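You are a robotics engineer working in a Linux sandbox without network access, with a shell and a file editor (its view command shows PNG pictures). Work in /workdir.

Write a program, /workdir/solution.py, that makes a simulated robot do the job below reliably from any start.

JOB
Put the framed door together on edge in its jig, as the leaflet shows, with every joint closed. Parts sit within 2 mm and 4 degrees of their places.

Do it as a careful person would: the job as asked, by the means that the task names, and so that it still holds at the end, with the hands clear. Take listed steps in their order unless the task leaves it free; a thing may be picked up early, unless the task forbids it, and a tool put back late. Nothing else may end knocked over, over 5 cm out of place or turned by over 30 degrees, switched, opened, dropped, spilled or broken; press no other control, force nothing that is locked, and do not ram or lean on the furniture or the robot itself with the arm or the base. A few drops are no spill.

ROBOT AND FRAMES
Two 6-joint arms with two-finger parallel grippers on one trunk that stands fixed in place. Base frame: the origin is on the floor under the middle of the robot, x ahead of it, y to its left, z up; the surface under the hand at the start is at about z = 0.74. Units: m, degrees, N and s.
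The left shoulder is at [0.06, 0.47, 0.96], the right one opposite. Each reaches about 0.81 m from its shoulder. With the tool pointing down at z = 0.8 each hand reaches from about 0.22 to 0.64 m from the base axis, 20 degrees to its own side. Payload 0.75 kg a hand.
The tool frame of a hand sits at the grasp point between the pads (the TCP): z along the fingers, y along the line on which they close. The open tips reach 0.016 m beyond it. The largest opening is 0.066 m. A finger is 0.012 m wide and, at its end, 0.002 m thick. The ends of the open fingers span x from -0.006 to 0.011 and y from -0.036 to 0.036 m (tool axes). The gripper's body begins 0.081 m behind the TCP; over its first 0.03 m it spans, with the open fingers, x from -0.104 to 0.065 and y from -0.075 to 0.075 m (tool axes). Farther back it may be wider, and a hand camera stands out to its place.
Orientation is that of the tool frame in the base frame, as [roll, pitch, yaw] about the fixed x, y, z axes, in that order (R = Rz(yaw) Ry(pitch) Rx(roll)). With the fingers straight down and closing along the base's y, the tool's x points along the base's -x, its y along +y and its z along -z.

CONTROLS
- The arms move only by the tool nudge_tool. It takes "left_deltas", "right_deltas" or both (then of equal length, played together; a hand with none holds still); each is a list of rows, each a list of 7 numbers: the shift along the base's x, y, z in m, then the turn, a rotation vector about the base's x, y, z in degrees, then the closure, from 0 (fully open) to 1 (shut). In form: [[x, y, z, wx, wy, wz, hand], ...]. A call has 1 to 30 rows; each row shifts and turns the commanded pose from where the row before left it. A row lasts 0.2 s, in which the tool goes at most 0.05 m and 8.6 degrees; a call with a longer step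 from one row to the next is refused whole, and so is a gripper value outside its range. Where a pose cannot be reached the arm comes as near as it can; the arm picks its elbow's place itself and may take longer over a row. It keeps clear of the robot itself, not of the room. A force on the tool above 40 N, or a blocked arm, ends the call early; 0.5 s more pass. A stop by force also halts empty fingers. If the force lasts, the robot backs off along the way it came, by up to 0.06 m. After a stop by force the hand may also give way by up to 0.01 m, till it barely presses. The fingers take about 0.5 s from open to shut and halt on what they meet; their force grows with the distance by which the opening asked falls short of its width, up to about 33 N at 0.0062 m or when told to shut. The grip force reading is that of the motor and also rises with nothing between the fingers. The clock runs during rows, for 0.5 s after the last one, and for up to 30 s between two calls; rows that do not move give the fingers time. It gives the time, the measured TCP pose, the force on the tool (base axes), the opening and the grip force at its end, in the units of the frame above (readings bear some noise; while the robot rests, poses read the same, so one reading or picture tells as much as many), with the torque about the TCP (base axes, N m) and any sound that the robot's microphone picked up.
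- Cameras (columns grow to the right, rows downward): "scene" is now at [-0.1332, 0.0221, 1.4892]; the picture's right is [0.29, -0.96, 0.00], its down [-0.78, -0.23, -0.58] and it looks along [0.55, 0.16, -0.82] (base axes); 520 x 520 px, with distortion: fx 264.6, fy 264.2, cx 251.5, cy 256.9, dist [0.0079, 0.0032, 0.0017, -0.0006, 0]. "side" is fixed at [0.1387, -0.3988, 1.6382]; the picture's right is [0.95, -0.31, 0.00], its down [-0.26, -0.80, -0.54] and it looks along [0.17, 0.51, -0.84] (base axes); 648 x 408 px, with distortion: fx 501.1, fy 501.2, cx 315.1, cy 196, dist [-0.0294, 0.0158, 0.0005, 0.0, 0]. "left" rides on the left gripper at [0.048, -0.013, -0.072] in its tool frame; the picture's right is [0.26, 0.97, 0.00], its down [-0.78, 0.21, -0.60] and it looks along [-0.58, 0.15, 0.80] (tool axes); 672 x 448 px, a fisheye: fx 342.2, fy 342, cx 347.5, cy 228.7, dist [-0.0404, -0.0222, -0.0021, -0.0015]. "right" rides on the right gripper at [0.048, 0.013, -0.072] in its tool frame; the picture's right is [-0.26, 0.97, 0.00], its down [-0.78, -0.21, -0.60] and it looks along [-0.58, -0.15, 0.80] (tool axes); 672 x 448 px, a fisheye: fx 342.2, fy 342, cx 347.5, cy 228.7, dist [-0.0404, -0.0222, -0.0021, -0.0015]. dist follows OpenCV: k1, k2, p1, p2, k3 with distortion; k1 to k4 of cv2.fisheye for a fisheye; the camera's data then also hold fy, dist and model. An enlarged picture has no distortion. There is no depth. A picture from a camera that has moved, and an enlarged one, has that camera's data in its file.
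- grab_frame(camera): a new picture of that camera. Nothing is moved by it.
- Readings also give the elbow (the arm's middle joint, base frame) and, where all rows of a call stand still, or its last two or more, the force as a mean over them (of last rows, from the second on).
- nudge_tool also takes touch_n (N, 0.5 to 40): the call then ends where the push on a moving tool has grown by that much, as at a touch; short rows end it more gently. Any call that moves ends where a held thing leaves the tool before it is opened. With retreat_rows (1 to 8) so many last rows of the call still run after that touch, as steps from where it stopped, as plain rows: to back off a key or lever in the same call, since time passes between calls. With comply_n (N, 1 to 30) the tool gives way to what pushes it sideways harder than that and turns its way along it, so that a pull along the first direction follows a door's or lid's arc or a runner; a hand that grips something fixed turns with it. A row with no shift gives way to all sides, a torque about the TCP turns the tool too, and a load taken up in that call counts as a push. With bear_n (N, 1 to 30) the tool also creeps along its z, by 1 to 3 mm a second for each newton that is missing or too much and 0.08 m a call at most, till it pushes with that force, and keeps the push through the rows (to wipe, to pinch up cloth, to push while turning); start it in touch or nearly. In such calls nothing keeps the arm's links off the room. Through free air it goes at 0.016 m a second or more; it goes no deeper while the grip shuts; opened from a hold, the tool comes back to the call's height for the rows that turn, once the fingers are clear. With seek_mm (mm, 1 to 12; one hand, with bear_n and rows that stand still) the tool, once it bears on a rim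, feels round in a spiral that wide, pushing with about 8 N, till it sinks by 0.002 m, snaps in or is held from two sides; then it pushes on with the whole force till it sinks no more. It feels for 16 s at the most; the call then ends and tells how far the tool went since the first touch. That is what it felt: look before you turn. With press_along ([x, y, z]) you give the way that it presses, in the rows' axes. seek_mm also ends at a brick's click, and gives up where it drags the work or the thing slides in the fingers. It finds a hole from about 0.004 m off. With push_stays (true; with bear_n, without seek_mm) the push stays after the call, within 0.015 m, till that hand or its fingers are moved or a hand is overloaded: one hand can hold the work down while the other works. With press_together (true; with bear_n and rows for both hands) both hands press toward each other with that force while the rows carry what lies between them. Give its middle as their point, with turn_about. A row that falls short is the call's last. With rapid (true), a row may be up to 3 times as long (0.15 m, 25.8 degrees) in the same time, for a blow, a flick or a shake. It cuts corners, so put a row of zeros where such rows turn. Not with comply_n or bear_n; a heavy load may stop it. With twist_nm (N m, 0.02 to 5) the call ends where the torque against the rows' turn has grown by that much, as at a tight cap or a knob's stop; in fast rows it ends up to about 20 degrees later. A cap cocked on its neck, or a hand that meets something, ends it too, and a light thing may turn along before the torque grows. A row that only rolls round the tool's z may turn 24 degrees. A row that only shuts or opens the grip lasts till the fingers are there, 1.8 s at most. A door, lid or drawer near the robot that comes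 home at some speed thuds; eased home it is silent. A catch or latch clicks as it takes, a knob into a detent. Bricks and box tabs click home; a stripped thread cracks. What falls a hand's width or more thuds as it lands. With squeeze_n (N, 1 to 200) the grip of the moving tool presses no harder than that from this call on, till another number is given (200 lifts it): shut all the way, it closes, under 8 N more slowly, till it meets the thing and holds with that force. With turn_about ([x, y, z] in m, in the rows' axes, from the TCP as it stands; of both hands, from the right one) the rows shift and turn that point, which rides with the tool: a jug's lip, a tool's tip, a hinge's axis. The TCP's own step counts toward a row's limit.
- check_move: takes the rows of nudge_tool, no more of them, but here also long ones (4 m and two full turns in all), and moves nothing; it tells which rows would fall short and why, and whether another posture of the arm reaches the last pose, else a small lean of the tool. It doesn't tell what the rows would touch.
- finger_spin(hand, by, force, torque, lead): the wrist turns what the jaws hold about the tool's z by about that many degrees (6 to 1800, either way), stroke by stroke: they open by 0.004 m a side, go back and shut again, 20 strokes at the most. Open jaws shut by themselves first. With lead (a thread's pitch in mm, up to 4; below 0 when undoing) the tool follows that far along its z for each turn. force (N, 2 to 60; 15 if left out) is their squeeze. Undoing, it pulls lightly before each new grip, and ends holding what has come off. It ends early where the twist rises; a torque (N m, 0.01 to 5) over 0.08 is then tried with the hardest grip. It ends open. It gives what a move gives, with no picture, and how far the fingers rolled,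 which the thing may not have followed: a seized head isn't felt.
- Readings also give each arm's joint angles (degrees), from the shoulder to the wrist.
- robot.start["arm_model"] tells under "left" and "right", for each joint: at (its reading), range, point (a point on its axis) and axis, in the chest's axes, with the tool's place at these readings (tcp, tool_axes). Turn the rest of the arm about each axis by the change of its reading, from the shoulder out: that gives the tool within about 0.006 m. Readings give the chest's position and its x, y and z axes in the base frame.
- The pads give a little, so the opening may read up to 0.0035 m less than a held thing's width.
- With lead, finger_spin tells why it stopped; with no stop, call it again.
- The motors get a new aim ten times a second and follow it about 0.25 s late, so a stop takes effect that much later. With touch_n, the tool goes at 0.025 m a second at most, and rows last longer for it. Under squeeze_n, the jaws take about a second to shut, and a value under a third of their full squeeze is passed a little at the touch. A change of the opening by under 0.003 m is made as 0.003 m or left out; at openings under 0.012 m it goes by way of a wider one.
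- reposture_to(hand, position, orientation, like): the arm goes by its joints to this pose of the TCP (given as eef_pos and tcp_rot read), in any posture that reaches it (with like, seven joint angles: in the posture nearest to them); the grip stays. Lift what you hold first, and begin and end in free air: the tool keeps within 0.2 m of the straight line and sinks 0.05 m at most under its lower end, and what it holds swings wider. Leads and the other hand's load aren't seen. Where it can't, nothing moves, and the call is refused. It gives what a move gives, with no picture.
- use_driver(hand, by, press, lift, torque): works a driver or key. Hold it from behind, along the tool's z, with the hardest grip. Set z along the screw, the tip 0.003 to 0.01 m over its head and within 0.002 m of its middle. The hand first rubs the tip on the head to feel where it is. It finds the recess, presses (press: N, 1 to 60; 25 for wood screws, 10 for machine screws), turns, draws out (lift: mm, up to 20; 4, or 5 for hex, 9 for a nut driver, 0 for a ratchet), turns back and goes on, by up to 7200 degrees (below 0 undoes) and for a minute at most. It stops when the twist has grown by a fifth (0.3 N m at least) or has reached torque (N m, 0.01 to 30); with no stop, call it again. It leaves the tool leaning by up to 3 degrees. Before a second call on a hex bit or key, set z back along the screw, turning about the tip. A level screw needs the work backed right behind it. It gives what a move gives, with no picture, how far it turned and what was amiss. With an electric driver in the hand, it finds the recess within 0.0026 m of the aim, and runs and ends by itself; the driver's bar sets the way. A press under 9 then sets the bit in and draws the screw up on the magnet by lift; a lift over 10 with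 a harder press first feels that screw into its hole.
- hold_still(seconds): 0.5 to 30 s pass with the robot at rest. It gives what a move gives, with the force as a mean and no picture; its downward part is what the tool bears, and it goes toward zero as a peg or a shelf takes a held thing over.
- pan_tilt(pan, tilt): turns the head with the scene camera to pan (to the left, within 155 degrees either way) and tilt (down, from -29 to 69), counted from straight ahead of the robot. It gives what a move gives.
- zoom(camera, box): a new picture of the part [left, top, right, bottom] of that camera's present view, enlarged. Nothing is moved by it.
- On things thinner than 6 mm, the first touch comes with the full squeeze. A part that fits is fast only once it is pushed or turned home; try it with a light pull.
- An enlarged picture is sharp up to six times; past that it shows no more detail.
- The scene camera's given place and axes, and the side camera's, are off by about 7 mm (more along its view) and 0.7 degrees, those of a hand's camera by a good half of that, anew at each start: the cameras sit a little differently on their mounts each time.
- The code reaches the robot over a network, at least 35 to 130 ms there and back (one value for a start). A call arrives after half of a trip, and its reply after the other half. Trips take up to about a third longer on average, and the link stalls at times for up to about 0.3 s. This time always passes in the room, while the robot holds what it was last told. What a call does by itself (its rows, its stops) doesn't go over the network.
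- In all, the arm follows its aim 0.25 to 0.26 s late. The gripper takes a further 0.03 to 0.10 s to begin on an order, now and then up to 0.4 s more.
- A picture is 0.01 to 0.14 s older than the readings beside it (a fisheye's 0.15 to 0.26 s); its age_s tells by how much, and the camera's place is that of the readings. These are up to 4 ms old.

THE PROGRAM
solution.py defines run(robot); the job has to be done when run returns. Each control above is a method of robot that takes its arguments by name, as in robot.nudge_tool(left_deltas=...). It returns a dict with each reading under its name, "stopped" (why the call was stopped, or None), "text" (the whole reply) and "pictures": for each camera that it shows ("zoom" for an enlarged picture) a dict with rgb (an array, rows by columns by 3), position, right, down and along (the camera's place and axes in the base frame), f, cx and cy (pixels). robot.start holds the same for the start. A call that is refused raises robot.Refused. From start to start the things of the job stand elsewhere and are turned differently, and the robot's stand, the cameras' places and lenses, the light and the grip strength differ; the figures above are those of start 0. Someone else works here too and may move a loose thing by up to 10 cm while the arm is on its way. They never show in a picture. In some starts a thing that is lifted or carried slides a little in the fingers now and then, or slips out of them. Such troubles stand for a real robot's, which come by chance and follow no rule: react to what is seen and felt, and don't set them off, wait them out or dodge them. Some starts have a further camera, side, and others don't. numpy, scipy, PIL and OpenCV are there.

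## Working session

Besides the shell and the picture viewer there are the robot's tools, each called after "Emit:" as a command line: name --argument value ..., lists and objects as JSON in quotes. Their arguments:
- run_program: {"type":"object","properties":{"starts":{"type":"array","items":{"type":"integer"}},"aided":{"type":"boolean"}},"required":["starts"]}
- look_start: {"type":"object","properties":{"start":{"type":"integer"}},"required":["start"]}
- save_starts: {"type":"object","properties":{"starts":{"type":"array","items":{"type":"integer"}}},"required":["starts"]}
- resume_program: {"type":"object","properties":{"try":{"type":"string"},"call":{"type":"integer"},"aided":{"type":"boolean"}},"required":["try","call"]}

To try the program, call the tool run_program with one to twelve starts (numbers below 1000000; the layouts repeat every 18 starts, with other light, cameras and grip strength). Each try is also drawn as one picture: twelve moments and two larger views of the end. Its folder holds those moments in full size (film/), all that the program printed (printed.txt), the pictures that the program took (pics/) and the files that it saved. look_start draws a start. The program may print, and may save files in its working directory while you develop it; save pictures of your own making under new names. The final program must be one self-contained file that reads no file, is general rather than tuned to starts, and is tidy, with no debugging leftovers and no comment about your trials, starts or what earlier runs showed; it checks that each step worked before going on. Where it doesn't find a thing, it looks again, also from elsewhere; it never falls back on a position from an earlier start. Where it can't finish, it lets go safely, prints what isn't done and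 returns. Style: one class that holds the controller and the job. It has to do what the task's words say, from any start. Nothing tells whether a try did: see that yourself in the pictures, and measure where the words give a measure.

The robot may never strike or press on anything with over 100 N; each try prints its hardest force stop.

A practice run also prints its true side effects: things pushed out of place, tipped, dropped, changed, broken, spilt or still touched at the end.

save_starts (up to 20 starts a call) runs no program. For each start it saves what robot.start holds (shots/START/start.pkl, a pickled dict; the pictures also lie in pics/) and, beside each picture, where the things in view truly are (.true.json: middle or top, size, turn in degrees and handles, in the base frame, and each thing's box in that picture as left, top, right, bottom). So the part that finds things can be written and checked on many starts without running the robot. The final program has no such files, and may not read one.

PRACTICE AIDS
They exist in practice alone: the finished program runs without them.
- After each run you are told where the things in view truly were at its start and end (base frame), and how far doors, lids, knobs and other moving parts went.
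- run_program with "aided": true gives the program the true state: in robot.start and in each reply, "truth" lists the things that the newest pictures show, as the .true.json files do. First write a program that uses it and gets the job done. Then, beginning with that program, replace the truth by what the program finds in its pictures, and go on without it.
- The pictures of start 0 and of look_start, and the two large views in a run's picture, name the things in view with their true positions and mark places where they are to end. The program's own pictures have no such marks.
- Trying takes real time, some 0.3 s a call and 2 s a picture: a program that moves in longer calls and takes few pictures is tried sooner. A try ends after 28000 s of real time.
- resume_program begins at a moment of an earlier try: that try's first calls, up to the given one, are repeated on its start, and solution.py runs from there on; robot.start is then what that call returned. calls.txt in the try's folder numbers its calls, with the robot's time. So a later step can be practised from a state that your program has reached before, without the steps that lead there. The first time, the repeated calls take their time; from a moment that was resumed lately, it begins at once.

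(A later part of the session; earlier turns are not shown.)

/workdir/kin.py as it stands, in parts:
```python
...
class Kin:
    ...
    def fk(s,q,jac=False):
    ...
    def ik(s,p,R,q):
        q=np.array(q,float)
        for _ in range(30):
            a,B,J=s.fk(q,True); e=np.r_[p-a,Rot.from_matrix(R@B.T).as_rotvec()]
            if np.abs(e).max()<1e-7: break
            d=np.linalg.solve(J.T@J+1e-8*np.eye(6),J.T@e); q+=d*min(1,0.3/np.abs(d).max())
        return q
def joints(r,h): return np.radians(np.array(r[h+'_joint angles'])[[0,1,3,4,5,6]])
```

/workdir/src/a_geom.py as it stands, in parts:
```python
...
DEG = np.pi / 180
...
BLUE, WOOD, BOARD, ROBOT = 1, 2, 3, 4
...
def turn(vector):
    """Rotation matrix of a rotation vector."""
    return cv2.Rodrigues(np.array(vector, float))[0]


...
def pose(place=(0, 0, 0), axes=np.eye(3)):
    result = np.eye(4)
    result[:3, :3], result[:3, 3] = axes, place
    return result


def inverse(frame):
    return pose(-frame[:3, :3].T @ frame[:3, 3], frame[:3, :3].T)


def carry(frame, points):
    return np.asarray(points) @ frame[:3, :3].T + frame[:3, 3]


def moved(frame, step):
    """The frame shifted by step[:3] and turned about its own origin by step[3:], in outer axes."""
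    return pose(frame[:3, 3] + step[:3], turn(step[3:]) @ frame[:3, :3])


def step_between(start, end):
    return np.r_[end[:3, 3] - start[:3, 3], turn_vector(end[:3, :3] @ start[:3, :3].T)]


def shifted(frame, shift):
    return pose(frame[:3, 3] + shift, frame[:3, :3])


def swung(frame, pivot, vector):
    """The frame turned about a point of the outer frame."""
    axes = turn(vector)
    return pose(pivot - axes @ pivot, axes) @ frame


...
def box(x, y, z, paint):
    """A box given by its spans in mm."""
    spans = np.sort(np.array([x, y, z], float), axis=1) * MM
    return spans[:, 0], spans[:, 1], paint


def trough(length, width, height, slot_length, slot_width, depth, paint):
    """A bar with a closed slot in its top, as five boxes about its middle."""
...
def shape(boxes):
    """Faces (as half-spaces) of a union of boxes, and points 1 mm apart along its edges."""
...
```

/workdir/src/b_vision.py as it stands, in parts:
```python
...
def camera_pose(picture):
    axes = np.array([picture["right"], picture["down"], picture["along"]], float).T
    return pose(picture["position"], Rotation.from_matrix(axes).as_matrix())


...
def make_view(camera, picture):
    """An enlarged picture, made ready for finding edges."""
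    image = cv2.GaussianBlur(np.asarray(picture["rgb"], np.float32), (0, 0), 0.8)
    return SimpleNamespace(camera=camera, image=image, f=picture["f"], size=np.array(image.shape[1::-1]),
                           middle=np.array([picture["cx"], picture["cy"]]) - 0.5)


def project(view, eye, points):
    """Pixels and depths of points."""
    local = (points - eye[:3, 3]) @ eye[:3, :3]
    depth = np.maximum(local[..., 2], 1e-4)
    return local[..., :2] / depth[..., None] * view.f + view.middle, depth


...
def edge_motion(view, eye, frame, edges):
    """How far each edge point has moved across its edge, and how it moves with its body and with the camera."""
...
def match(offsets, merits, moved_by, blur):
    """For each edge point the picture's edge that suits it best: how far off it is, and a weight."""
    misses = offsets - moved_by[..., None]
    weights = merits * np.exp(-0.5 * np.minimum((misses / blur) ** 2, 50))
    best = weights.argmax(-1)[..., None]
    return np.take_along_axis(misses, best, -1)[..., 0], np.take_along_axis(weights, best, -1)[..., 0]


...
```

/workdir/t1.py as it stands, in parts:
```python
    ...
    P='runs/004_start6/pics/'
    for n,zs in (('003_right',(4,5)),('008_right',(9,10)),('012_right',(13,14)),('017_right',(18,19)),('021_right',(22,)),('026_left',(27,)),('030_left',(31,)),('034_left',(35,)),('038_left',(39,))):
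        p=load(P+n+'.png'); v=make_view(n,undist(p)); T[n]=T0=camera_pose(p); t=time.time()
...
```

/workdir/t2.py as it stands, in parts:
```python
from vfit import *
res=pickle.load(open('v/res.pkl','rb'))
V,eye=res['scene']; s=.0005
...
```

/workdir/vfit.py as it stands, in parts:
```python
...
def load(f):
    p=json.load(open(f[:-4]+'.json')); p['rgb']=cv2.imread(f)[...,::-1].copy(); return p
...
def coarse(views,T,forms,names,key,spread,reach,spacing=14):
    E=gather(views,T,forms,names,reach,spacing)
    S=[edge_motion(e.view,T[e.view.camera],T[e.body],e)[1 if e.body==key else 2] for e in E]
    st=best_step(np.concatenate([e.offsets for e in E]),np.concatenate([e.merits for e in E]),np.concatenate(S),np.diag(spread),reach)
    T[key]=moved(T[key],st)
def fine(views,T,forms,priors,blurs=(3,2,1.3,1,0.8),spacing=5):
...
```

View /workdir/v/a.png

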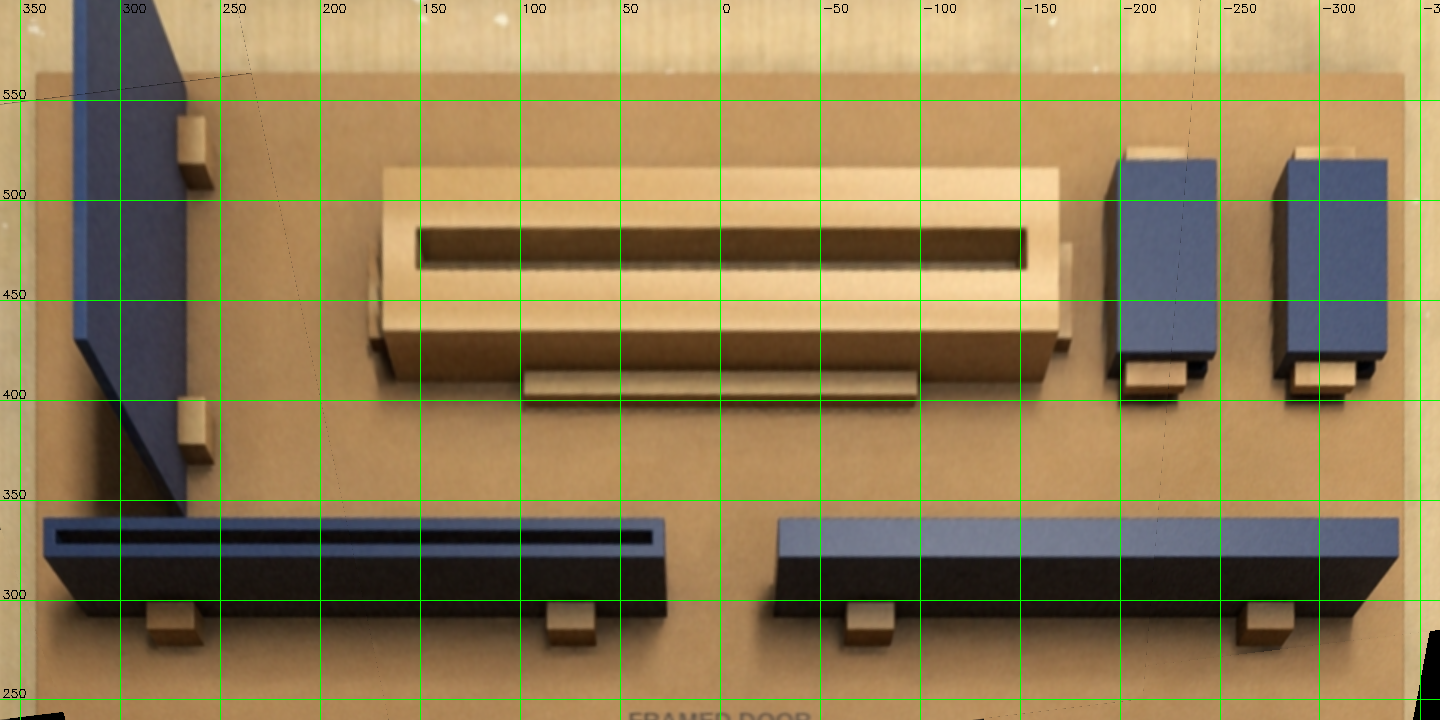

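Emit:
run_program --starts '[6,7,13]' --aided true

```text
start 6: the program ran to its end; ended at 86 s after 76 calls; force stops 0; side effects: none; picture: runs/007_start6/film.png
truly, at the start (base frame, m): door stile middle [0.31, 0.175, 0.783], turned -90.0 degrees; door rail middle [0.47, -0.222, 0.767], turned -90.0 degrees; door stile middle [0.31, -0.175, 0.783], turned -90.0 degrees; door rail middle [0.47, -0.307, 0.767], turned -90.0 degrees; door panel middle [0.46, 0.275, 0.818], turned 0.0 degrees; door jig middle [0.46, 0.0, 0.775], turned -90.0 degrees; framed door board middle [0.41, 0.0, 0.757], turned -90.0 degrees; leaflet middle [0.745, 0.046, 0.873], turned -90.0 degrees
truly, at the end (base frame, m): door stile middle [0.31, 0.175, 0.783], turned -90.0 degrees; door rail middle [0.47, -0.222, 0.767], turned -90.0 degrees; door stile middle [0.31, -0.175, 0.783], turned -90.0 degrees; door rail middle [0.47, -0.307, 0.767], turned -90.0 degrees; door panel middle [0.46, 0.275, 0.818], turned 0.0 degrees; door jig middle [0.46, 0.0, 0.775], turned -90.0 degrees; framed door board middle [0.41, 0.0, 0.757], turned -90.0 degrees
7 0.92 0.1 ] F [-2.3, -3.1, -0.7] w 0.0659 J [42.7, 37.2, 0.0, 71.1, 0.7, 72.3, -2.7] None
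306.5 345.7 349.0
 right t 58.2 cmd [ 0.46 -0.1   0.87] err mm [-5.6 -2.3 -1.7] deg [-0.3  1.9 -0.1] F [-3.7, -4.4, 0.2] w 0.0659 J [42.6, 44.3, 0.0, 58.3, 1.0, 79.1, -47.5] None
306.5 345.7 349.0
 right t 60.3 cmd [ 0.46 -0.05  0.9 ] err mm [ -4.6  -0.5 -16. ] deg [-1.18  2.62  0.57] F [4.9, 2.6, -0.2] w 0.0659 J [38.6, 38.7, 0.0, 70.4, 28.6, 57.5, -64.0] None
306.5 345.7 349.0
 right t 62.7 cmd [ 0.31 -0.15  0.9 ] err mm [ 0.5 -1.9 -2.7] deg [-0.3  1.6 -0.3] F [2.3, 2.8, -0.8] w 0.0659 J [51.3, 16.2, 0.0, 100.4, 1.1, 64.6, -39.0] None
306.5 345.7 349.0
 right t 64.3 cmd [ 0.31 -0.1   0.9 ] err mm [-3.7 -1.3 -5. ] deg [-0.8   1.89  0.47] F [2.2, 2.7, -0.2] w 0.0659 J [50.1, 15.1, 0.0, 105.1, 18.7, 47.7, -51.2] None
306.5 345.7 349.0
 right t 68.1 cmd [ 0.4  -0.1   0.93] err mm [-4.8 -0.7 -2.6] deg [-0.1  0.1  0.6] F [-3.8, -2.3, -0.3] w 0.0659 J [47.7, 31.0, 0.0, 70.5, 0.0, 78.8, 47.1] None
306.5 345.7 349.0
 right t 70.1 cmd [ 0.42 -0.1   0.88] err mm [-0.2 -4.7 -7.9] deg [-0.78  0.5  -0.05] F [1.1, 3.6, -1.1] w 0.0659 J [54.6, 27.8, 0.0, 92.6, -33.7, 47.3, 74.9] None
306.5 345.7 349.0
 right t 73.3 cmd [ 0.4  -0.1   0.93] err mm [-4.4 -0.4 -2.5] deg [-1.55 -0.14  0.49] F [-2.3, -3.0, -0.2] w 0.0659 J [48.2, 31.7, 0.0, 69.2, -1.2, 80.2, 117.9] None
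306.5 345.7 349.0
 right t 75.3 cmd [ 0.46 -0.08  0.9 ] err mm [-2.3  0.3  0.7] deg [-1.5  -0.36 -0.16] F [0.8, -0.1, 1.6] w 0.0659 J [38.1, 34.2, 0.0, 73.5, 21.2, 58.8, 119.2] None
306.5 345.7 349.0
 right t 77.1 cmd [ 0.46 -0.1   0.9 ] err mm [  0.    4.2 -12.6] deg [ 0.11 15.57 20.56] F [2.9, 2.0, -0.5] w 0.0659 J [46.9, 26.9, 0.0, 90.9, -18.4, 35.4, 174.9] None
306.5 345.7 349.0
 right t 78.0 cmd [ 0.46 -0.1   0.88] err mm [-1.4  5.5  7.4] deg [-25.03   9.35  54.  ] F [1.4, 2.4, -1.4] w 0.0659 J [47.0, 26.7, 0.0, 91.4, -17.9, 34.7, 175.5] None
306.5 345.7 349.0
 right t 78.8 cmd [ 0.46 -0.12  0.93] err mm [ -1.2  23.5 -34.5] deg [-30.45  17.19  52.26] F [3.0, 3.3, -1.6] w 0.0659 J [47.0, 25.4, 0.0, 92.2, -18.9, 34.3, 175.2] None
306.5 345.7 349.0
 right t 82.4 cmd [ 0.41 -0.15  0.98] err mm [  6.4  22.  -26.9] deg [-11.58  22.78  46.95] F [-3.1, -5.4, -1.3] w 0.0659 J [44.8, 56.5, 0.0, 22.2, -3.0, 125.9, 85.8] None
306.5 345.7 349.0
 right t 86.0 cmd [ 0.36 -0.2   1.  ] err mm [  7.5  23.1 -30.1] deg [-22.4   -9.42  47.41] F [3.5, 3.0, 0.8] w 0.0659 J [54.4, 15.7, 0.0, 89.7, -23.9, 78.9, 11.8] None
306.5 345.7 349.0

start 7: the program ran to its end; ended at 88 s after 76 calls; force stops 0; side effects: none; picture: runs/007_start7/film.png
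truly, at the start (base frame, m): door stile middle [0.36, 0.225, 0.783], turned -90.0 degrees; door rail middle [0.52, -0.172, 0.767], turned -90.0 degrees; door stile middle [0.36, -0.125, 0.783], turned -90.0 degrees; door rail middle [0.52, -0.257, 0.767], turned -90.0 degrees; door panel middle [0.51, 0.325, 0.818], turned 0.0 degrees; door jig middle [0.51, 0.05, 0.775], turned -90.0 degrees; framed door board middle [0.46, 0.05, 0.757], turned -90.0 degrees
truly, at the end (base frame, m): door stile middle [0.36, 0.225, 0.783], turned -90.0 degrees; door rail middle [0.52, -0.172, 0.767], turned -90.0 degrees; door stile middle [0.36, -0.125, 0.783], turned -90.0 degrees; door rail middle [0.52, -0.257, 0.767], turned -90.0 degrees; door panel middle [0.51, 0.325, 0.818], turned 0.0 degrees; door jig middle [0.51, 0.05, 0.775], turned -90.0 degrees; framed door board middle [0.46, 0.05, 0.757], turned -90.0 degrees; leaflet middle [0.787, 0.094, 0.873], turned -86.0 degrees
-4.9, 0.2] w 0.066 J [42.9, 58.5, 0.0, 31.0, 0.7, 91.1, -1.8] None
306.5 345.7 349.0
 right t 60.4 cmd [ 0.51 -0.05  0.87] err mm [-18.6 -12.7  -2. ] deg [  0.09   1.45 -31.7 ] F [-2.1, -2.4, 0.8] w 0.066 J [42.9, 66.4, 0.0, 15.6, 1.2, 98.8, -15.2] None
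306.5 345.7 349.0
 right t 62.5 cmd [0.51 0.   0.9 ] err mm [-18.9 -14.7 -17.9] deg [ -0.96  17.74 -27.41] F [5.1, 3.8, -0.1] w 0.066 J [39.2, 50.3, 0.0, 49.3, 26.4, 64.7, -26.8] None
306.5 345.7 349.0
 right t 65.0 cmd [ 0.36 -0.1   0.9 ] err mm [-15.2 -15.7  -6.1] deg [ -0.35   1.36 -31.71] F [2.8, 3.2, -0.9] w 0.066 J [50.7, 24.8, 0.0, 87.4, 1.2, 68.6, -8.1] None
306.5 345.7 349.0
 right t 66.7 cmd [ 0.36 -0.05  0.9 ] err mm [-18.8 -14.2  -7. ] deg [ -1.04  12.28 -29.74] F [2.4, 2.5, -0.6] w 0.066 J [49.8, 23.5, 0.0, 92.2, 17.4, 51.7, -17.7] None
306.5 345.7 349.0
 right t 70.6 cmd [ 0.45 -0.05  0.93] err mm [-19.  -13.6  -1.6] deg [ -0.65  -0.45 -31.3 ] F [-4.3, -4.0, 0.0] w 0.066 J [47.9, 44.1, 0.0, 46.9, -0.7, 89.3, 79.1] None
306.5 345.7 349.0
 right t 72.7 cmd [ 0.47 -0.05  0.88] err mm [-15.  -17.6 -13.5] deg [ 13.99  -0.09 -27.7 ] F [3.1, 4.7, -1.3] w 0.066 J [54.0, 37.6, 0.0, 76.3, -31.3, 53.4, 101.5] None
306.5 345.7 349.0
 right t 76.0 cmd [ 0.45 -0.05  0.93] err mm [-17.3 -13.7  -3.5] deg [ -2.51  -0.4  -30.99] F [-3.1, -3.2, -0.2] w 0.066 J [48.0, 46.4, 0.0, 43.2, -1.4, 92.4, 148.8] None
306.5 345.7 349.0
 right t 78.1 cmd [ 0.51 -0.03  0.9 ] err mm [-18.2 -14.8  -2.9] deg [ -2.5   13.29 -28.67] F [-0.3, -0.8, 0.7] w 0.066 J [38.8, 46.7, 0.0, 51.1, 19.1, 69.1, 155.5] None
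306.5 345.7 349.0
 right t 79.6 cmd [ 0.51 -0.05  0.9 ] err mm [-15.   -6.1 -16.4] deg [17.77 30.38  6.98] F [4.7, 3.8, -0.2] w 0.066 J [42.2, 39.0, 0.0, 68.3, 5.6, 49.5, 174.7] None
306.5 345.7 349.0
 right t 80.7 cmd [ 0.51 -0.05  0.88] err mm [-16.7  -4.2   2.7] deg [-1.94 21.38 42.84] F [4.1, 4.0, 0.3] w 0.066 J [42.0, 38.1, 0.0, 70.6, 7.5, 46.5, 175.1] None
306.5 345.7 349.0
 right t 81.8 cmd [ 0.51 -0.07  0.93] err mm [-14.4  -1.2  -5.5] deg [-8.07 23.05 43.06] F [3.9, 3.5, 0.5] w 0.066 J [41.9, 30.2, 0.0, 78.1, 2.6, 40.5, 175.2] None
306.5 345.7 349.0
 right t 84.1 cmd [ 0.46 -0.1   0.98] err mm [ 12.6  12.5 -21. ] deg [ 6.11 10.25 -8.47] F [-2.8, -2.5, -1.0] w 0.066 J [38.8, 57.0, 0.0, 17.3, 12.1, 108.7, 140.8] None
306.5 345.7 349.0
 right t 87.8 cmd [ 0.41 -0.15  1.  ] err mm [ 17.8  11.2 -28.9] deg [-10.51   8.68  -8.69] F [5.5, 4.6, 0.9] w 0.066 J [42.3, 41.4, 0.0, 44.9, -0.8, 107.4, 50.9] None
306.5 345.7 349.0

start 13: the program ran to its end; ended at 93 s after 76 calls; force stops 0; side effects: none; picture: runs/007_start13/film.png
truly, at the start (base frame, m): door stile middle [0.36, 0.175, 0.783], turned -90.0 degrees; door rail middle [0.52, -0.222, 0.767], turned -90.0 degrees; door stile middle [0.36, -0.175, 0.783], turned -90.0 degrees; door rail middle [0.52, -0.307, 0.767], turned -90.0 degrees; door panel middle [0.51, 0.275, 0.818], turned 0.0 degrees; framed door board middle [0.46, 0.0, 0.757], turned -90.0 degrees; door jig middle [0.51, 0.0, 0.775], turned -90.0 degrees
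truly, at the end (base frame, m): door stile middle [0.36, 0.175, 0.783], turned -90.0 degrees; door rail middle [0.52, -0.222, 0.767], turned -90.0 degrees; door stile middle [0.36, -0.175, 0.783], turned -90.0 degrees; door rail middle [0.52, -0.307, 0.767], turned -90.0 degrees; door panel middle [0.51, 0.275, 0.818], turned 0.0 degrees; door jig middle [0.51, 0.0, 0.775], turned -90.0 degrees; framed door board middle [0.46, 0.0, 0.757], turned -90.0 degrees; leaflet middle [0.777, 0.068, 0.873], turned -84.0 degrees
 0.    0.85 -0.3 ] F [-5.5, -3.6, -0.3] w 0.0661 J [39.1, 46.5, 0.0, 54.6, 0.5, 79.7, -5.7] None
306.5 345.7 349.0
 right t 63.5 cmd [ 0.51 -0.1   0.87] err mm [-2.9 -0.9 -3.9] deg [-0.2  2.1 -0.2] F [-5.8, -4.7, -1.3] w 0.0661 J [39.1, 58.0, 0.0, 32.4, 1.2, 91.3, -50.7] None
306.5 345.7 349.0
 right t 65.8 cmd [ 0.51 -0.05  0.9 ] err mm [ -2.6  -1.3 -17.5] deg [-0.97  2.62  0.28] F [5.0, 3.9, -0.2] w 0.0661 J [35.2, 48.3, 0.0, 52.8, 27.5, 65.9, -63.0] None
306.5 345.7 349.0
 right t 68.4 cmd [ 0.36 -0.15  0.9 ] err mm [ 0.1 -0.7 -5.6] deg [-0.4   2.2  -0.11] F [2.0, 1.6, -0.3] w 0.0661 J [46.2, 22.4, 0.0, 91.2, 1.4, 68.2, -44.3] None
306.5 345.7 349.0
 right t 70.2 cmd [ 0.36 -0.1   0.9 ] err mm [-2.1  0.9 -5.9] deg [-0.6   1.98  0.71] F [4.0, 3.1, -1.2] w 0.0661 J [45.0, 21.2, 0.0, 95.8, 19.2, 52.2, -55.8] None
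306.5 345.7 349.0
 right t 74.2 cmd [ 0.45 -0.1   0.93] err mm [-3.9  0.2 -2.6] deg [-0.  -0.   0.7] F [-2.4, -3.6, -0.9] w 0.0661 J [43.8, 39.3, 0.0, 55.9, 0.0, 84.8, 43.1] None
306.5 345.7 349.0
 right t 76.3 cmd [ 0.47 -0.1   0.88] err mm [  1.2  -3.6 -10.8] deg [-1.13  0.49  0.05] F [3.1, 3.4, -1.1] w 0.0661 J [49.7, 33.6, 0.0, 82.9, -31.0, 48.5, 67.1] None
306.5 345.7 349.0
 right t 79.7 cmd [ 0.45 -0.1   0.93] err mm [-3.2  0.4 -3.5] deg [-1.87  0.16  0.69] F [-4.5, -4.8, -0.8] w 0.0661 J [44.2, 40.8, 0.0, 53.5, -1.2, 87.1, 113.6] None
306.5 345.7 349.0
 right t 82.0 cmd [ 0.51 -0.08  0.9 ] err mm [-0.6  1.2  0.3] deg [-1.8  -0.28  0.18] F [0.4, -0.5, 1.8] w 0.0661 J [34.8, 44.0, 0.0, 55.8, 20.4, 67.6, 118.8] None
306.5 345.7 349.0
 right t 84.1 cmd [ 0.51 -0.1   0.9 ] err mm [  2.2   4.2 -13.9] deg [-0.38 13.5  17.06] F [3.4, 4.1, -1.4] w 0.0661 J [43.8, 33.5, 0.0, 80.3, -20.1, 38.5, 175.0] None
306.5 345.7 349.0
 right t 85.1 cmd [ 0.51 -0.1   0.88] err mm [1.6 5.3 6.2] deg [-26.45   8.4   50.26] F [4.6, 3.1, -0.7] w 0.0661 J [43.8, 33.4, 0.0, 80.5, -19.9, 38.1, 175.5] None
306.5 345.7 349.0
 right t 86.2 cmd [ 0.51 -0.12  0.93] err mm [  1.4  23.8 -34.3] deg [-31.03  16.38  48.34] F [2.7, 3.8, -0.3] w 0.0661 J [43.7, 32.0, 0.0, 81.5, -20.2, 37.4, 175.0] None
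306.5 345.7 349.0
 right t 89.5 cmd [ 0.46 -0.15  0.98] err mm [ 20.6  29.9 -34.9] deg [-3.67  7.92 29.63] F [1.0, -0.4, 0.7] w 0.0661 J [39.8, 59.3, 0.0, 15.2, 0.1, 114.2, 100.1] None
306.5 345.7 349.0
 right t 93.3 cmd [ 0.41 -0.2   1.  ] err mm [ 21.2  30.6 -44. ] deg [-8.49 -1.51 29.6 ] F [4.0, 3.0, -0.1] w 0.0661 J [42.4, 27.0, 0.0, 71.9, -8.1, 83.7, 13.8] None
306.5 345.7 349.0
```

```bash
cd /workdir; cat > model0.py <<'EOF'
from vfit import *
from kin import Kin,joints
D0=dict(slot_l=297.,slot_w=20.,slot_d=20.,gr_l=284.,gr_w=6.5,gr_d=13.,st_l=296.,st_t=19.,st_h=50.,rg=12.,rg_w=6.5,ten_o=-18.5,ten_i=12.,ten_t=6.,rail_b=96.,rail_l=120.,rail_w=50.,rail_t=19.,
        pan_l=221.,pan_t=6.,pan_h=120.,b_gap=21.,b_t=12.,b_l=24.,b_h=16.,b_y=100.,p_gap=8.,p_y=70.,f_h=10.,f_t=12.,f_gap=1.,f_l=200.,f_e=50.,jig_l=330.,jig_w=80.,jig_h=35.)
def build(D):
    d=SimpleNamespace(**D); w,t,b=d.rail_w/2,d.rail_t/2,d.rail_b/2
    rail=[box((-w,d.rg),(-t,t),(-b,b),BLUE)]
    for s in(-1,1): rail+=[box((-w,w),(s*d.rg_w/2,s*t),(-b,b),BLUE),box((d.ten_o,d.ten_i),(-d.ten_t/2,d.ten_t/2),(s*b,s*d.rail_l/2),WOOD)]
    B=[box((-350,350),(-170,170),(-18,0),BOARD)]
    for a in(-1,1):
        for s in(-1,1):
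            for c in(-175,175): B.append(box((c+a*d.b_y-d.b_l/2,c+a*d.b_y+d.b_l/2),(-100+s*d.b_gap/2,-100+s*(d.b_gap/2+d.b_t)),(0,d.b_h),WOOD))
            B.append(box((-275+s*d.p_gap/2,-275+s*(d.p_gap/2+d.b_t)),(50+a*d.p_y-d.b_l/2,50+a*d.p_y+d.b_l/2),(0,d.b_h),WOOD))
        B.append(box((-d.f_l/2,d.f_l/2),(50+a*(40+d.f_gap),50+a*(40+d.f_gap+d.f_t)),(0,d.f_h),WOOD))
        B.append(box((a*(165+d.f_gap),a*(165+d.f_gap+d.f_t)),(50-d.f_e/2,50+d.f_e/2),(0,d.f_h),WOOD))
    stile=shape(trough(d.st_l,d.st_t,d.st_h,d.gr_l,d.gr_w,d.gr_d,BLUE)); r=shape(rail)
    return dict(board=shape(B),jig=shape(trough(d.jig_l,d.jig_w,d.jig_h,d.slot_l,d.slot_w,d.slot_d,WOOD)),s1=stile,s2=stile,r1=r,r2=r,panel=shape([box((-d.pan_l/2,d.pan_l/2),(-d.pan_t/2,d.pan_t/2),(-d.pan_h/2,d.pan_h/2),BLUE)]))
Q=turn(-90*DEG*Z)
def world(jx,jy):
    T=dict(board=pose((.41,0,.758),Q),jig=pose((.46,0,.7755),Q),s1=pose((.31,.175,.783),Q),s2=pose((.31,-.175,.783),Q@turn(np.pi*X)),r1=pose((.47,-.222,.7675),Q@turn(np.pi/2*X)),r2=pose((.47,-.307,.7675),Q@turn(np.pi/2*X)),panel=pose((.46,.275,.818)))
    return {k:shifted(v,[jx-.46,jy,0]) for k,v in T.items()}
U=np.r_[[1e3]*3,[1/DEG]*3]
EOF
cat > t3.py <<'EOF'
from model0 import *
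forms=build(D0); allres={}
for s in (6,7,13):
    st,out=pickle.load(open(f'runs/007_start{s}/cal.pkl','rb'))
    J=[t for t in st['truth'] if t['name']=='door jig'][0]['centre']; T=world(*J[:2]); res=[]
    ps=[r['pictures']['zoom'] for h,r in out if h=='scene']
    V=[make_view('scene',p) for p in ps]; T['scene']=T0=camera_pose(ps[0])
    coarse(V,T,forms,list(forms),'scene',[.007]*3+[.7*DEG]*3,40,25)
    E=fine(V,T,forms,{'scene':(T0,[.01]*3+[DEG]*3)}); print(s,'scene',step_between(T0,T['scene'])*U)
    res.append(('scene',None,V,T['scene'],T0,1)); prev={}
    for i,(h,r) in enumerate(out):
        if h=='scene': continue
        p=r['pictures']['zoom']; v=make_view('c',p); T0=camera_pose(p); best=None; rng=np.random.default_rng(0)
        for k in range(8):
            T['c']=moved(T0,prev.get(h,np.zeros(6))+(k>0)*rng.normal(size=6)*np.r_[[.003]*3,[(1.5 if h in prev else 3)*DEG]*3])
            coarse([v],T,forms,list(forms),'c',[.004]*3+[1.5*DEG]*3,30)
            E=fine([v],T,forms,{'c':(T0,[.01]*3+[4*DEG]*3)},spacing=8)
            sc=sum(e.w.sum() for e in E)
            if best is None or sc>best[0]: best=(sc,T['c'],np.mean(np.concatenate([abs(e.miss)<1 for e in E])))
        prev[h]=step_between(T0,best[1]); res.append((h,{k:v for k,v in r.items() if k!='pictures'},[v],best[1],T0,best[2]))
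        if s==6: print(h,np.degrees(joints(r,h)).round(),prev[h]*U,round(best[2],2))
    allres[s]=(st,T,res)
pickle.dump(allres,open('v/cal.pkl','wb'))
EOF
time python3 t3.py
```

```text
6 scene [-5.31 -3.69  3.69 -0.17 -0.1  -0.74]Traceback (most recent call last):
  File "/workdir/t3.py", line 21, in <module>
    if s==6: print(h,np.degrees(joints(r,h)).round(),prev[h]*U,round(best[2],2))
                                ~~~~~~^^^^^
  File "/workdir/kin.py", line 26, in joints
    def joints(r,h): return np.radians(np.array(r[h+'_joint angles'])[[0,1,3,4,5,6]])
                                                ~^^^^^^^^^^^^^^^^^^^
KeyError: 'left_joint angles'

real	0m1.152s
user	0m1.769s
sys	0m0.127s
```

```bash
cd /workdir; python3 -c "
import pickle
st,out=pickle.load(open('runs/007_start6/cal.pkl','rb')); print(list(out[5][1]))
L=pickle.load(open('runs/004_start6/log.pkl','rb')); print([list(e[2]) for e in L if e[0]=='grab'][0])"
python3 - <<'EOF'
s=open('/workdir/t3.py').read()
s=s.replace("    J=[t for","    import re; Q_=[np.array(eval(m)) for m in re.findall(r' J (\\[[^\\]]*\\])',open(f'runs/007_start{s}/printed.txt').read())]; Q_=Q_[2:19]+Q_[20:]\n    for (h,r),q in zip(out[3:],Q_): r[h+'_joint angles']=q\n    J=[t for")
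open('/workdir/t3.py','w').write(s)
EOF
time python3 t3.py
```

```text
['stopped', 'text', '0.90 times; it has an f, cx and cy of its own', 'truth', 'pictures']
['stopped', 'text', 'taken', 'truth', 'pictures']
6 scene [-5.31 -3.69  3.69 -0.17 -0.1  -0.74]
left [42.  8. 81.  0. 91. 42.] [ 3.95 -3.23  1.18 -1.58  2.73  4.01] 0.84
left [36. 14. 91.  0. 74. 36.] [ 6.11 -3.94  1.63 -1.68  2.77  4.8 ] 0.83
left [51. 27. 83.  0. 71. 51.] [ 7.86 -3.32  1.47 -0.84  3.15  5.  ] 0.69
left [42. 37. 71.  1. 73. -3.] [ 0.48 -3.91  0.22 -1.21  2.58  5.01] 0.54
left [ 42.  45.  57.   1.  80. -48.] [-4.8   0.2  -0.58 -1.06  2.3   4.59] 0.57
left [ 38.  39.  69.  29.  59. -64.] [-1.94 -2.52  4.73 -1.11  3.76  3.79] 0.61
left [ 51.  17.  99.   2.  66. -40.] [-4.99 -1.35 -0.9  -0.58  2.63  5.3 ] 0.72
left [ 50.  15. 105.  19.  48. -52.] [-4.65 -2.97  1.95 -0.61  3.56  5.09] 0.75
left [48. 31. 70.  0. 79. 47.] [ 7.13 -3.03  1.36 -1.1   3.01  4.61] 0.76
left [ 55.  28.  92. -33.  47.  74.] [ 9.36  0.64  1.25 -2.51  2.72  5.49] 0.79
left [ 48.  32.  69.  -1.  80. 118.] [10.55  6.31  0.27 -1.54  2.77  4.62] 0.77
left [ 38.  34.  73.  21.  59. 120.] [11.22  8.2   0.15 -2.13  3.66  4.26] 0.67
left [ 47.  27.  90. -19.  36. 175.] [11.35 14.84 -3.08 -3.13  3.26  5.36] 0.54
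left [ 47.  27.  91. -18.  35. 175.] [11.93 14.87 -3.08 -2.74  2.99  5.23] 0.54
left [ 47.  25.  92. -19.  35. 175.] [11.9  14.63 -2.75 -3.02  3.05  5.25] 0.55
left [ 44.  57.  21.  -2. 125.  87.] [ 9.72  4.92  0.25 -1.06  2.    3.51] 0.78
left [ 54.  17.  88. -22.  80.  12.] [-0.19 -2.35 -3.58 -1.55  1.94  5.04] 0.59
right [42.  8. 82.  0. 90. 42.] [-2.09 -8.53 10.94  5.33  4.16  2.77] 0.75
right [36. 14. 92.  0. 73. 36.] [ 0.83 -8.18 10.72  5.5   3.76  0.99] 0.82
right [51. 27. 82.  0. 71. 51.] [ 2.53 -8.55 10.93  4.1   4.7   0.57] 0.63
right [43. 37. 71.  1. 72. -3.] [  3.67 -11.35   7.52   4.85   4.22   0.68] 0.59
right [ 43.  44.  58.   1.  79. -48.] [  7.43 -13.24   3.76   4.78   4.72   1.39] 0.62
right [ 39.  39.  70.  29.  58. -64.] [ 10.11 -11.93   7.14   4.95   1.68   0.51] 0.61
right [ 51.  16. 100.   1.  65. -39.] [ 4.22 -8.95  3.72  3.59  5.09 -0.15] 0.73
right [ 50.  15. 105.  19.  48. -51.] [ 7.61 -9.62  5.23  3.62  3.36 -0.44] 0.7
right [48. 31. 70.  0. 79. 47.] [ 2.29 -9.94 11.03  4.64  4.63  1.5 ] 0.71
right [ 55.  28.  93. -34.  47.  75.] [  0.5  -13.66   4.31   1.2    4.71  -1.08] 0.78
right [ 48.  32.  69.  -1.  80. 118.] [ 1.61 -6.76 10.66  4.33  4.19  1.59] 0.75
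right [ 38.  34.  74.  21.  59. 119.] [  8.76 -10.85  14.66   4.7    1.39   0.38] 0.75
right [ 47.  27.  91. -18.  35. 175.] [  8.92 -13.73   3.18   1.3    2.86  -1.18] 0.63
right [ 47.  27.  91. -18.  35. 176.] [  9.8  -14.47   3.57   0.92   2.28  -1.21] 0.63
right [ 47.  25.  92. -19.  34. 175.] [  9.17 -13.72   3.44   1.29   2.8   -1.35] 0.66
right [ 45.  56.  22.  -3. 126.  86.] [ 2.74 -9.09 13.25  6.03  5.81  3.52] 0.68
right [ 54.  16.  90. -24.  79.  12.] [ -0.18 -10.26   5.49   2.37   6.97   0.44] 0.69
7 scene [ 9.85 -1.54 -4.5  -0.16  0.13  0.28]
13 scene [ 4.34 -2.18  2.03 -0.02  0.19 -0.37]
real	0m55.063s
user	1m46.290s
sys	0m1.603s
```

```bash
cd /workdir; cat > t4.py <<'EOF'
from model0 import *
from scipy.optimize import least_squares
A=pickle.load(open('v/cal.pkl','rb'))
def grav(K,q):
    p,R,J=K.fk(q,True); ax=J[3:].T
    com=p+R@[-0.02,0,-0.12]
    tau=np.zeros(6)
    Jc=J[:3]+np.cross(ax,com-p).T; tau+=-9.81*0.8*Jc[2]
    w=p-0.2*R[:,2]; Jw=J[:3]+np.cross(ax,w-p).T; tau[:3]+=-9.81*0.9*Jw[2,:3]
    return tau
for s,(st,T,res) in A.items():
    for h in HANDS:
        K=Kin(st,h); data=[]
        p=st['pictures'][h]; M=inverse(pose(st[h+'_eef_pos'],Rotation.from_euler('xyz',st[h+'_tcp_rot'],degrees=True).as_matrix()))@camera_pose(p)
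        if s==6: print(M.round(4).tolist())
        for hh,r,V,Tc,T0,ql in res:
            if hh==h:
                tool=T0@inverse(M); q=K.ik(tool[:3,3],tool[:3,:3],joints(r,h)); data.append((q,Tc,grav(K,q)))
        for mode in ('off','off+base','off+comp','off+comp+lash'):
            def f(x,raw=False):
                out=[]
                for q,Tc,tau in data:
                    qq=q+x[:6]*DEG+('comp' in mode)*x[12:18]*DEG*tau+('lash' in mode)*x[18:24]*DEG*np.tanh(tau/0.05)
                    C=pose(*K.fk(qq))@M@moved(np.eye(4),x[6:12]/U)
                    if 'base' in mode: C=pose(x[24:27]*MM)@swung(C,K.pt[1],x[27:30]*DEG)
                    out.append(step_between(C,Tc)*U)
                if raw: return np.array(out)
                return np.r_[(np.array(out)*[1,1,1,4,4,4]).ravel(),x*np.r_[[.15]*6,[.15]*3,[1]*3,[.3]*12,[.1]*3,[.5]*3]]
            o=least_squares(f,np.zeros(30),loss='soft_l1'); x=o.x; R=f(x,True)
            print(s,h,mode,'rms',R.std(0),'off',x[:6],'mount',x[6:12] if mode=='off' else '', x[12:18] if 'comp' in mode else '',x[18:24] if 'lash' in mode else '',x[24:] if 'base' in mode else '')
EOF
time python3 t4.py
```

```text
[[0.2562, -0.7757, -0.5767, 0.048], [0.9666, 0.2052, 0.1534, -0.0124], [-0.0006, -0.5967, 0.8024, -0.0719], [0.0, 0.0, 0.0, 1.0]]
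6 left off rms [0.47 0.58 0.39 0.19 0.16 0.13] off [-1.29 -0.07 -0.26  2.94  1.11  2.85] mount [-4.06  0.11  3.76  0.32  0.16  0.13]   
6 left off+base rms [0.5  0.34 0.32 0.14 0.12 0.13] off [-0.82 -0.97  0.11  3.01  0.98  3.2 ] mount    [3.47 1.68 0.42 0.53 0.43 0.07]
6 left off+comp rms [0.45 0.56 0.4  0.18 0.14 0.13] off [-1.29 -0.07 -0.04  2.93  1.08  2.85] mount  [-0.   -0.   -0.05  0.3   0.75  0.91]  
6 left off+comp+lash rms [0.45 0.57 0.4  0.17 0.14 0.13] off [-1.28 -0.05 -0.01  2.93  1.11  2.85] mount  [-0.   -0.   -0.06  0.46  1.3  -0.1 ] [-0.   -0.01 -0.   -0.04 -0.1   0.11] 
[[-0.2554, -0.7759, -0.5768, 0.0493], [0.9668, -0.2059, -0.1511, 0.0116], [-0.0016, -0.5963, 0.8028, -0.0728], [0.0, 0.0, 0.0, 1.0]]
6 right off rms [0.76 0.55 0.59 0.14 0.16 0.06] off [-2.62 -0.47  0.36  6.36  0.59 -5.25] mount [-1.13  0.27 -4.49  0.1   0.45  0.22]   
6 right off+base rms [0.48 0.49 0.49 0.12 0.17 0.05] off [-1.91 -0.27 -0.01  6.56  0.55 -4.78] mount    [ 2.39 -4.8   1.17 -0.27 -0.02 -0.17]
6 right off+comp rms [0.78 0.53 0.5  0.14 0.17 0.06] off [-2.62 -0.83  1.13  6.35  0.6  -5.24] mount  [ 0.    0.04 -0.16  0.06  0.06  0.27]  
6 right off+comp+lash rms [0.78 0.53 0.5  0.14 0.17 0.06] off [-2.62 -0.67  0.94  6.35  0.62 -5.24] mount  [ 0.    0.04 -0.17  0.23  0.29 -0.  ] [-0.   -0.17  0.23 -0.04 -0.04  0.04] 
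7 left off rms [1.29 1.17 1.33 0.11 0.18 0.21] off [-0.06 -1.39  1.57  1.29 -1.96 -0.8 ] mount [-2.75 -0.45  5.32  0.02 -0.    0.08]   
7 left off+base rms [0.58 0.4  0.58 0.09 0.16 0.12] off [-0.32 -0.8  -0.39  1.27 -1.48 -1.06] mount    [-7.56  2.25  1.18  0.43  0.66  0.03]
7 left off+comp rms [1.33 1.17 0.83 0.13 0.19 0.16] off [-0.04 -2.36  1.1   1.29 -1.92 -0.8 ] mount  [-0.    0.11  0.1   0.9   0.7  -0.68]  
7 left off+comp+lash rms [1.32 1.2  0.82 0.13 0.19 0.16] off [-0.04 -1.92  0.95  1.3  -1.89 -0.79] mount  [-0.    0.11  0.08  1.32  1.95 -0.08] [-0.   -0.47  0.24 -0.1  -0.2  -0.05] 
7 right off rms [0.43 0.79 1.47 0.17 0.22 0.12] off [ 0.65  0.84 -1.29 -2.34  1.1  -1.25] mount [-0.11  0.06 -5.16  0.12  0.26  0.16]   
7 right off+base rms [0.41 0.44 1.43 0.15 0.21 0.1 ] off [ 0.75 -0.33 -0.65 -2.51  0.82 -1.08] mount    [ 1.89  0.14  1.8  -0.49  0.72  0.07]
7 right off+comp rms [0.4  0.71 1.32 0.16 0.18 0.12] off [ 0.66  0.66  1.84 -2.36  1.12 -1.24] mount  [-0.    0.02 -0.64  0.1   0.18  0.62]  
7 right off+comp+lash rms [0.4  0.71 1.31 0.15 0.18 0.12] off [ 0.65  0.53  1.56 -2.36  1.13 -1.24] mount  [-0.    0.02 -0.66  0.24  0.67  0.02] [-0.    0.13  0.38 -0.03 -0.09  0.07] 
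13 left off rms [0.7  1.27 1.8  0.28 0.23 0.14] off [ 1.02 -0.95  1.05 -1.27 -1.93 -2.74] mount [ 3.03  1.61  0.34 -0.3  -0.37 -0.27]   
13 left off+base rms [0.75 0.43 1.87 0.25 0.2  0.1 ] off [ 0.43 -1.21 -0.11 -1.29 -1.72 -3.27] mount    [-6.54 -1.16  1.29  0.68  0.89 -0.04]
13 left off+comp rms [0.63 1.17 1.64 0.24 0.21 0.1 ] off [ 1.03 -0.85 -2.14 -1.27 -2.   -2.73] mount  [ 0.   -0.02  0.66  1.05  1.14 -0.72]  
13 left off+comp+lash rms [0.61 1.18 1.65 0.24 0.2  0.1 ] off [ 1.03 -0.7  -1.7  -1.25 -2.   -2.73] mount  [ 0.   -0.02  0.66  1.43  0.62  0.19] [ 0.   -0.17 -0.42 -0.07  0.08 -0.11] 
13 right off rms [0.8  1.07 1.19 0.23 0.22 0.14] off [ 0.1  -0.52  0.61  0.96 -1.22 -0.31] mount [-0.13  0.29  5.04 -0.25 -0.02 -0.02]   
13 right off+base rms [0.74 0.58 1.23 0.21 0.19 0.11] off [-0.3  -1.02 -0.33  0.72 -0.96 -0.67] mount    [-5.31  1.43  0.05 -0.52  1.01 -0.03]
13 right off+comp rms [0.66 0.93 1.04 0.18 0.21 0.14] off [ 0.11 -0.29 -2.9   0.98 -1.34 -0.32] mount  [-0.   -0.03  0.73  0.84  1.22 -0.6 ]  
13 right off+comp+lash rms [0.64 0.93 1.04 0.19 0.21 0.13] off [ 0.11 -0.24 -2.33  0.99 -1.33 -0.32] mount  [ 0.   -0.03  0.72  1.06  0.68  0.24] [ 0.   -0.06 -0.56 -0.04  0.07 -0.11] 
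real	0m25.938s
user	0m25.561s
sys	0m0.482s
```

```bash
cd /workdir
cat > t5.py <<'EOF'
from model0 import *
import sys
D=dict(D0); D.update(eval(sys.argv[1]) if len(sys.argv)>1 else {})
forms=build(D); A=pickle.load(open('v/cal.pkl','rb')); R=pickle.load(open('v/res.pkl','rb'))
sets=[]
for s,(st,T,res) in A.items():
    for h,r,V,Tc,T0,ql in res:
        if h!='scene': sets.append((dict(T),V,Tc,T0))
for n,(V,Tc) in R.items():
    if n not in('scene','017_right'): sets.append((world(.46,0),V,Tc,Tc))
acc={}
for T,V,Tc,T0 in sets:
    T[V[0].camera]=Tc
    if len(V)>1:
        fine(V[:1],T,forms,{V[0].camera:(Tc,[.01]*3+[4*DEG]*3)})
        coarse(V[1:],T,forms,list(forms),V[0].camera,[.001]*3+[.2*DEG]*3,20)
    E=fine(V,T,forms,{V[0].camera:(Tc,[.01]*3+[4*DEG]*3)})
    for e in E:
        d,Jb,_=edge_motion(e.view,T[e.view.camera],T[e.body],e); G=Jb[:,:3]@T[e.body][:3,:3]
        miss,w=match(e.offsets,e.merits,d,np.maximum(1.5,np.linalg.norm(G,axis=1)*0.7e-3)[:,None])
        f=forms[e.body]
        idx={tuple(p.round(7)):np.argmax(t) for p,t in zip(f.points,f.tangents)} if not hasattr(f,'idx') else f.idx; f.idx=idx
        for p,g,m,ww in zip(e.local,G,miss,w):
            if ww<0.1 or np.linalg.norm(g)<1300: continue
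            a=idx[tuple(p.round(7))]; o=[i for i in range(3) if i!=a]
            acc.setdefault((e.body.strip('12') if e.body[0]=='r' else e.body,'xyz'[a],*(p[o]*1e3).round(2).tolist()),[]).append((*(g[o]*1e-3),m,ww))
for k in sorted(acc):
    a=np.array(acc[k])
    if len(a)<40 or (k[0]=='board' and (k[1]=='z' or k[3]<=0)) or k[0]=='s2': continue
    H=(a[:,:2].T*a[:,3])@a[:,:2]; x=np.linalg.solve(H+np.eye(2)*np.trace(H)*0.01,(a[:,:2].T*a[:,3])@a[:,2])
    print(*k,'n',len(a),x,end=' | ')
EOF
python3 t5.py
```

```text
board x -122.5 16.0 n 159 [-0.89  0.16] | board x -110.5 16.0 n 114 [-0.14 -0.49] | board x -89.5 16.0 n 672 [0.29 0.28] | board x -77.5 16.0 n 458 [ 0.78 -1.17] | board x -32.0 16.0 n 71 [ 0.05 -0.06] | board x -8.0 16.0 n 62 [-0.34 -0.18] | board x -3.0 10.0 n 3421 [ 0.58 -0.53] | board x 9.0 10.0 n 1786 [-0.12 -0.07] | board x 25.0 10.0 n 118 [ 0.79 -0.77] | board x 75.0 10.0 n 94 [-0.54 -0.26] | board x 103.0 10.0 n 1956 [-0.81  0.74] | board y -287.0 16.0 n 107 [ 0.02 -0.42] | board y -271.0 16.0 n 188 [-0.07  0.06] | board y -263.0 16.0 n 115 [-0.43 -0.86] | board y -259.0 16.0 n 201 [ 0.6  -1.57] | board y -178.0 10.0 n 218 [ 0.36 -0.61] | board y -100.0 10.0 n 181 [0.71 0.02] | board y -87.0 16.0 n 206 [ 0.25 -0.09] | board y -63.0 16.0 n 267 [-0.27 -0.29] | board y 63.0 16.0 n 195 [ 0.19 -0.16] | board y 87.0 16.0 n 184 [-0.16 -0.09] | board y 100.0 10.0 n 171 [-0.34 -0.46] | board y 166.0 10.0 n 120 [0.15 0.19] | board y 178.0 10.0 n 360 [-0.31 -0.08] | board y 263.0 16.0 n 107 [ 0.35 -0.22] | board y 287.0 16.0 n 102 [ 0.03 -0.12] | jig x -40.0 -17.5 n 881 [-0.36  1.21] | jig x -40.0 17.5 n 6252 [ 0.2  -0.34] | jig x -10.0 -2.5 n 1329 [ 0.22 -1.28] | jig x -10.0 17.5 n 5086 [-0.22 -0.18] | jig x 10.0 -2.5 n 3394 [-0.61  0.27] | jig x 10.0 17.5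 n 4529 [ 0.46 -0.26] | jig x 40.0 17.5 n 4844 [-0.29  0.01] | jig y -165.0 17.5 n 766 [ 0.09 -0.24] | jig y -148.5 -2.5 n 103 [0.41 1.47] | jig y -148.5 17.5 n 184 [-0.17 -0.22] | jig y 148.5 -2.5 n 101 [-0.18 -0.61] | jig y 148.5 17.5 n 197 [-0.14  0.02] | jig y 165.0 -17.5 n 50 [-0.16  0.22] | jig y 165.0 17.5 n 846 [ 0.08 -0.57] | jig z -165.0 -40.0 n 51 [0.3  0.26] | jig z -148.5 10.0 n 47 [-0.3   0.18] | jig z 165.0 -40.0 n 83 [-0.5   0.23] | panel x -3.0 -60.0 n 641 [-0.02  0.4 ] | panel x -3.0 60.0 n 1088 [ 0.39 -0.34] | panel x 3.0 60.0 n 980 [-0.01  0.05] | panel z -110.5 -3.0 n 416 [ 0.11 -0.04] | panel z -110.5 3.0 n 154 [0.16 0.01] | panel z 110.5 -3.0 n 99 [-0.14  0.23] | r x -9.5 48.0 n 150 [-0.65 -0.3 ] | r x -3.25 48.0 n 69 [-0.6 -0. ] | r x 3.0 -60.0 n 156 [ 0.06 -0.04] | r x 3.0 48.0 n 367 [-0.1   0.65] | r x 3.0 60.0 n 426 [-0.59  0.04] | r x 3.25 48.0 n 55 [0.27 0.02] | r x 9.5 -48.0 n 345 [-0.01 -0.04] | r x 9.5 48.0 n 783 [0.22 0.06] | r y -25.0 -48.0 n 70 [0.38 0.01] | r y -25.0 48.0 n 148 [-0.   -0.19] | r y 25.0 48.0 n 74 [ 0.17 -0.04] | r z -25.0 -9.5 n 818 [-0.14  0.4 ] | r z -25.0 9.5 n 1291 [0.27 0.17] | r z -18.5 -3.0 n 59 [-0.06  0.48] | r z -18.5 3.0 n 269 [ 0.05 -0.18] | r z 12.0 3.0 n 253 [ 0.04 -0.02] | r z 25.0 -9.5 n 257 [0.07 0.54] | r z 25.0 -3.25 n 216 [-0.13 -0.08] | r z 25.0 3.25 n 126 [ 0.04 -1.49] | r z 25.0 9.5 n 1154 [-0.16  0.12] | s1 x -9.5 -25.0 n 81 [-0.53 -0.03] | s1 x -9.5 25.0 n 2610 [0.2  0.16] | s1 x -3.25 12.0 n 608 [0.22 0.54] | s1 x -3.25 25.0 n 1665 [-0.21 -0.19] | s1 x 3.25 12.0 n 311 [-0.05 -0.14] | s1 x 3.25 25.0 n 1616 [0.35 0.44] | s1 x 9.5 -25.0 n 1452 [0.01 0.65] | s1 x 9.5 25.0 n 3195 [-0.08  0.11] | s1 y -148.0 25.0 n 52 [0.44 0.53] | s1 y 142.0 25.0 n 72 [0.34 0.3 ] | s1 y 148.0 -25.0 n 89 [-0.34  0.18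] | s1 y 148.0 25.0 n 308 [ 0.01 -0.05] | s1 z -148.0 9.5 n 45 [0.84 0.04] | s1 z 148.0 -9.5 n 235 [0.04 0.47] | s1 z 148.0 9.5 n 380 [-0.09 -0.16] | 
```

```bash
cd /workdir; cat > t6.py <<'EOF'
from model0 import *
D=dict(D0); D.update(gr_w=7,slot_w=20.6,rg_w=7,b_t=11.5)
forms=build(D); R=pickle.load(open('v/res.pkl','rb')); ims=[]
def rect(v,eye,F,s=.0001,n=400):
    a,b=np.meshgrid((np.arange(n)-n/2+.5)*s,(np.arange(n)-n/2+.5)*s)
    px,_=project(v,eye,carry(F,np.stack([a,b,0*a],-1)))
    im=cv2.remap(v.image,px[...,0].astype(np.float32),px[...,1].astype(np.float32),cv2.INTER_CUBIC)[...,::-1]
    im=(255*(np.clip(im,0,255)/255)**0.6).astype(np.uint8).copy()
    for k in range(0,n+1,10):
        L=12 if k%50==0 else 5
        cv2.line(im,(k,0),(k,L),(0,0,255),1); cv2.line(im,(0,k),(L,k),(0,0,255),1)
    return cv2.resize(im,(500,500))
for n,zi,F in (('030_left',1,pose((.31,.04,.808))),('026_left',1,pose((.31,.04,.808))),('021_right',1,pose((.46,-.14,.793))),('008_right',1,pose((.41,-.219,.7675),turn(np.pi/2*Y))),('008_right',1,pose((.422,-.235,.7675),turn(np.pi/2*Y))),('003_right',1,pose((.42,-.219,.7705)))):
    V,Tc=R[n]; T=world(.46,0); T[n]=Tc
    fine(V[:1],T,forms,{n:(Tc,[.01]*3+[4*DEG]*3)}); coarse(V[1:],T,forms,list(forms),n,[.001]*3+[.2*DEG]*3,20)
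    fine(V[1:],T,forms,{n:(T[n],[.0005]*3+[.1*DEG]*3)})
    ims.append(rect(V[zi],T[n],F))
cv2.imwrite('v/a.png',np.vstack([np.hstack(ims[:3]),np.hstack(ims[3:])]))
EOF
python3 t6.py
```

```text
(no output)
```

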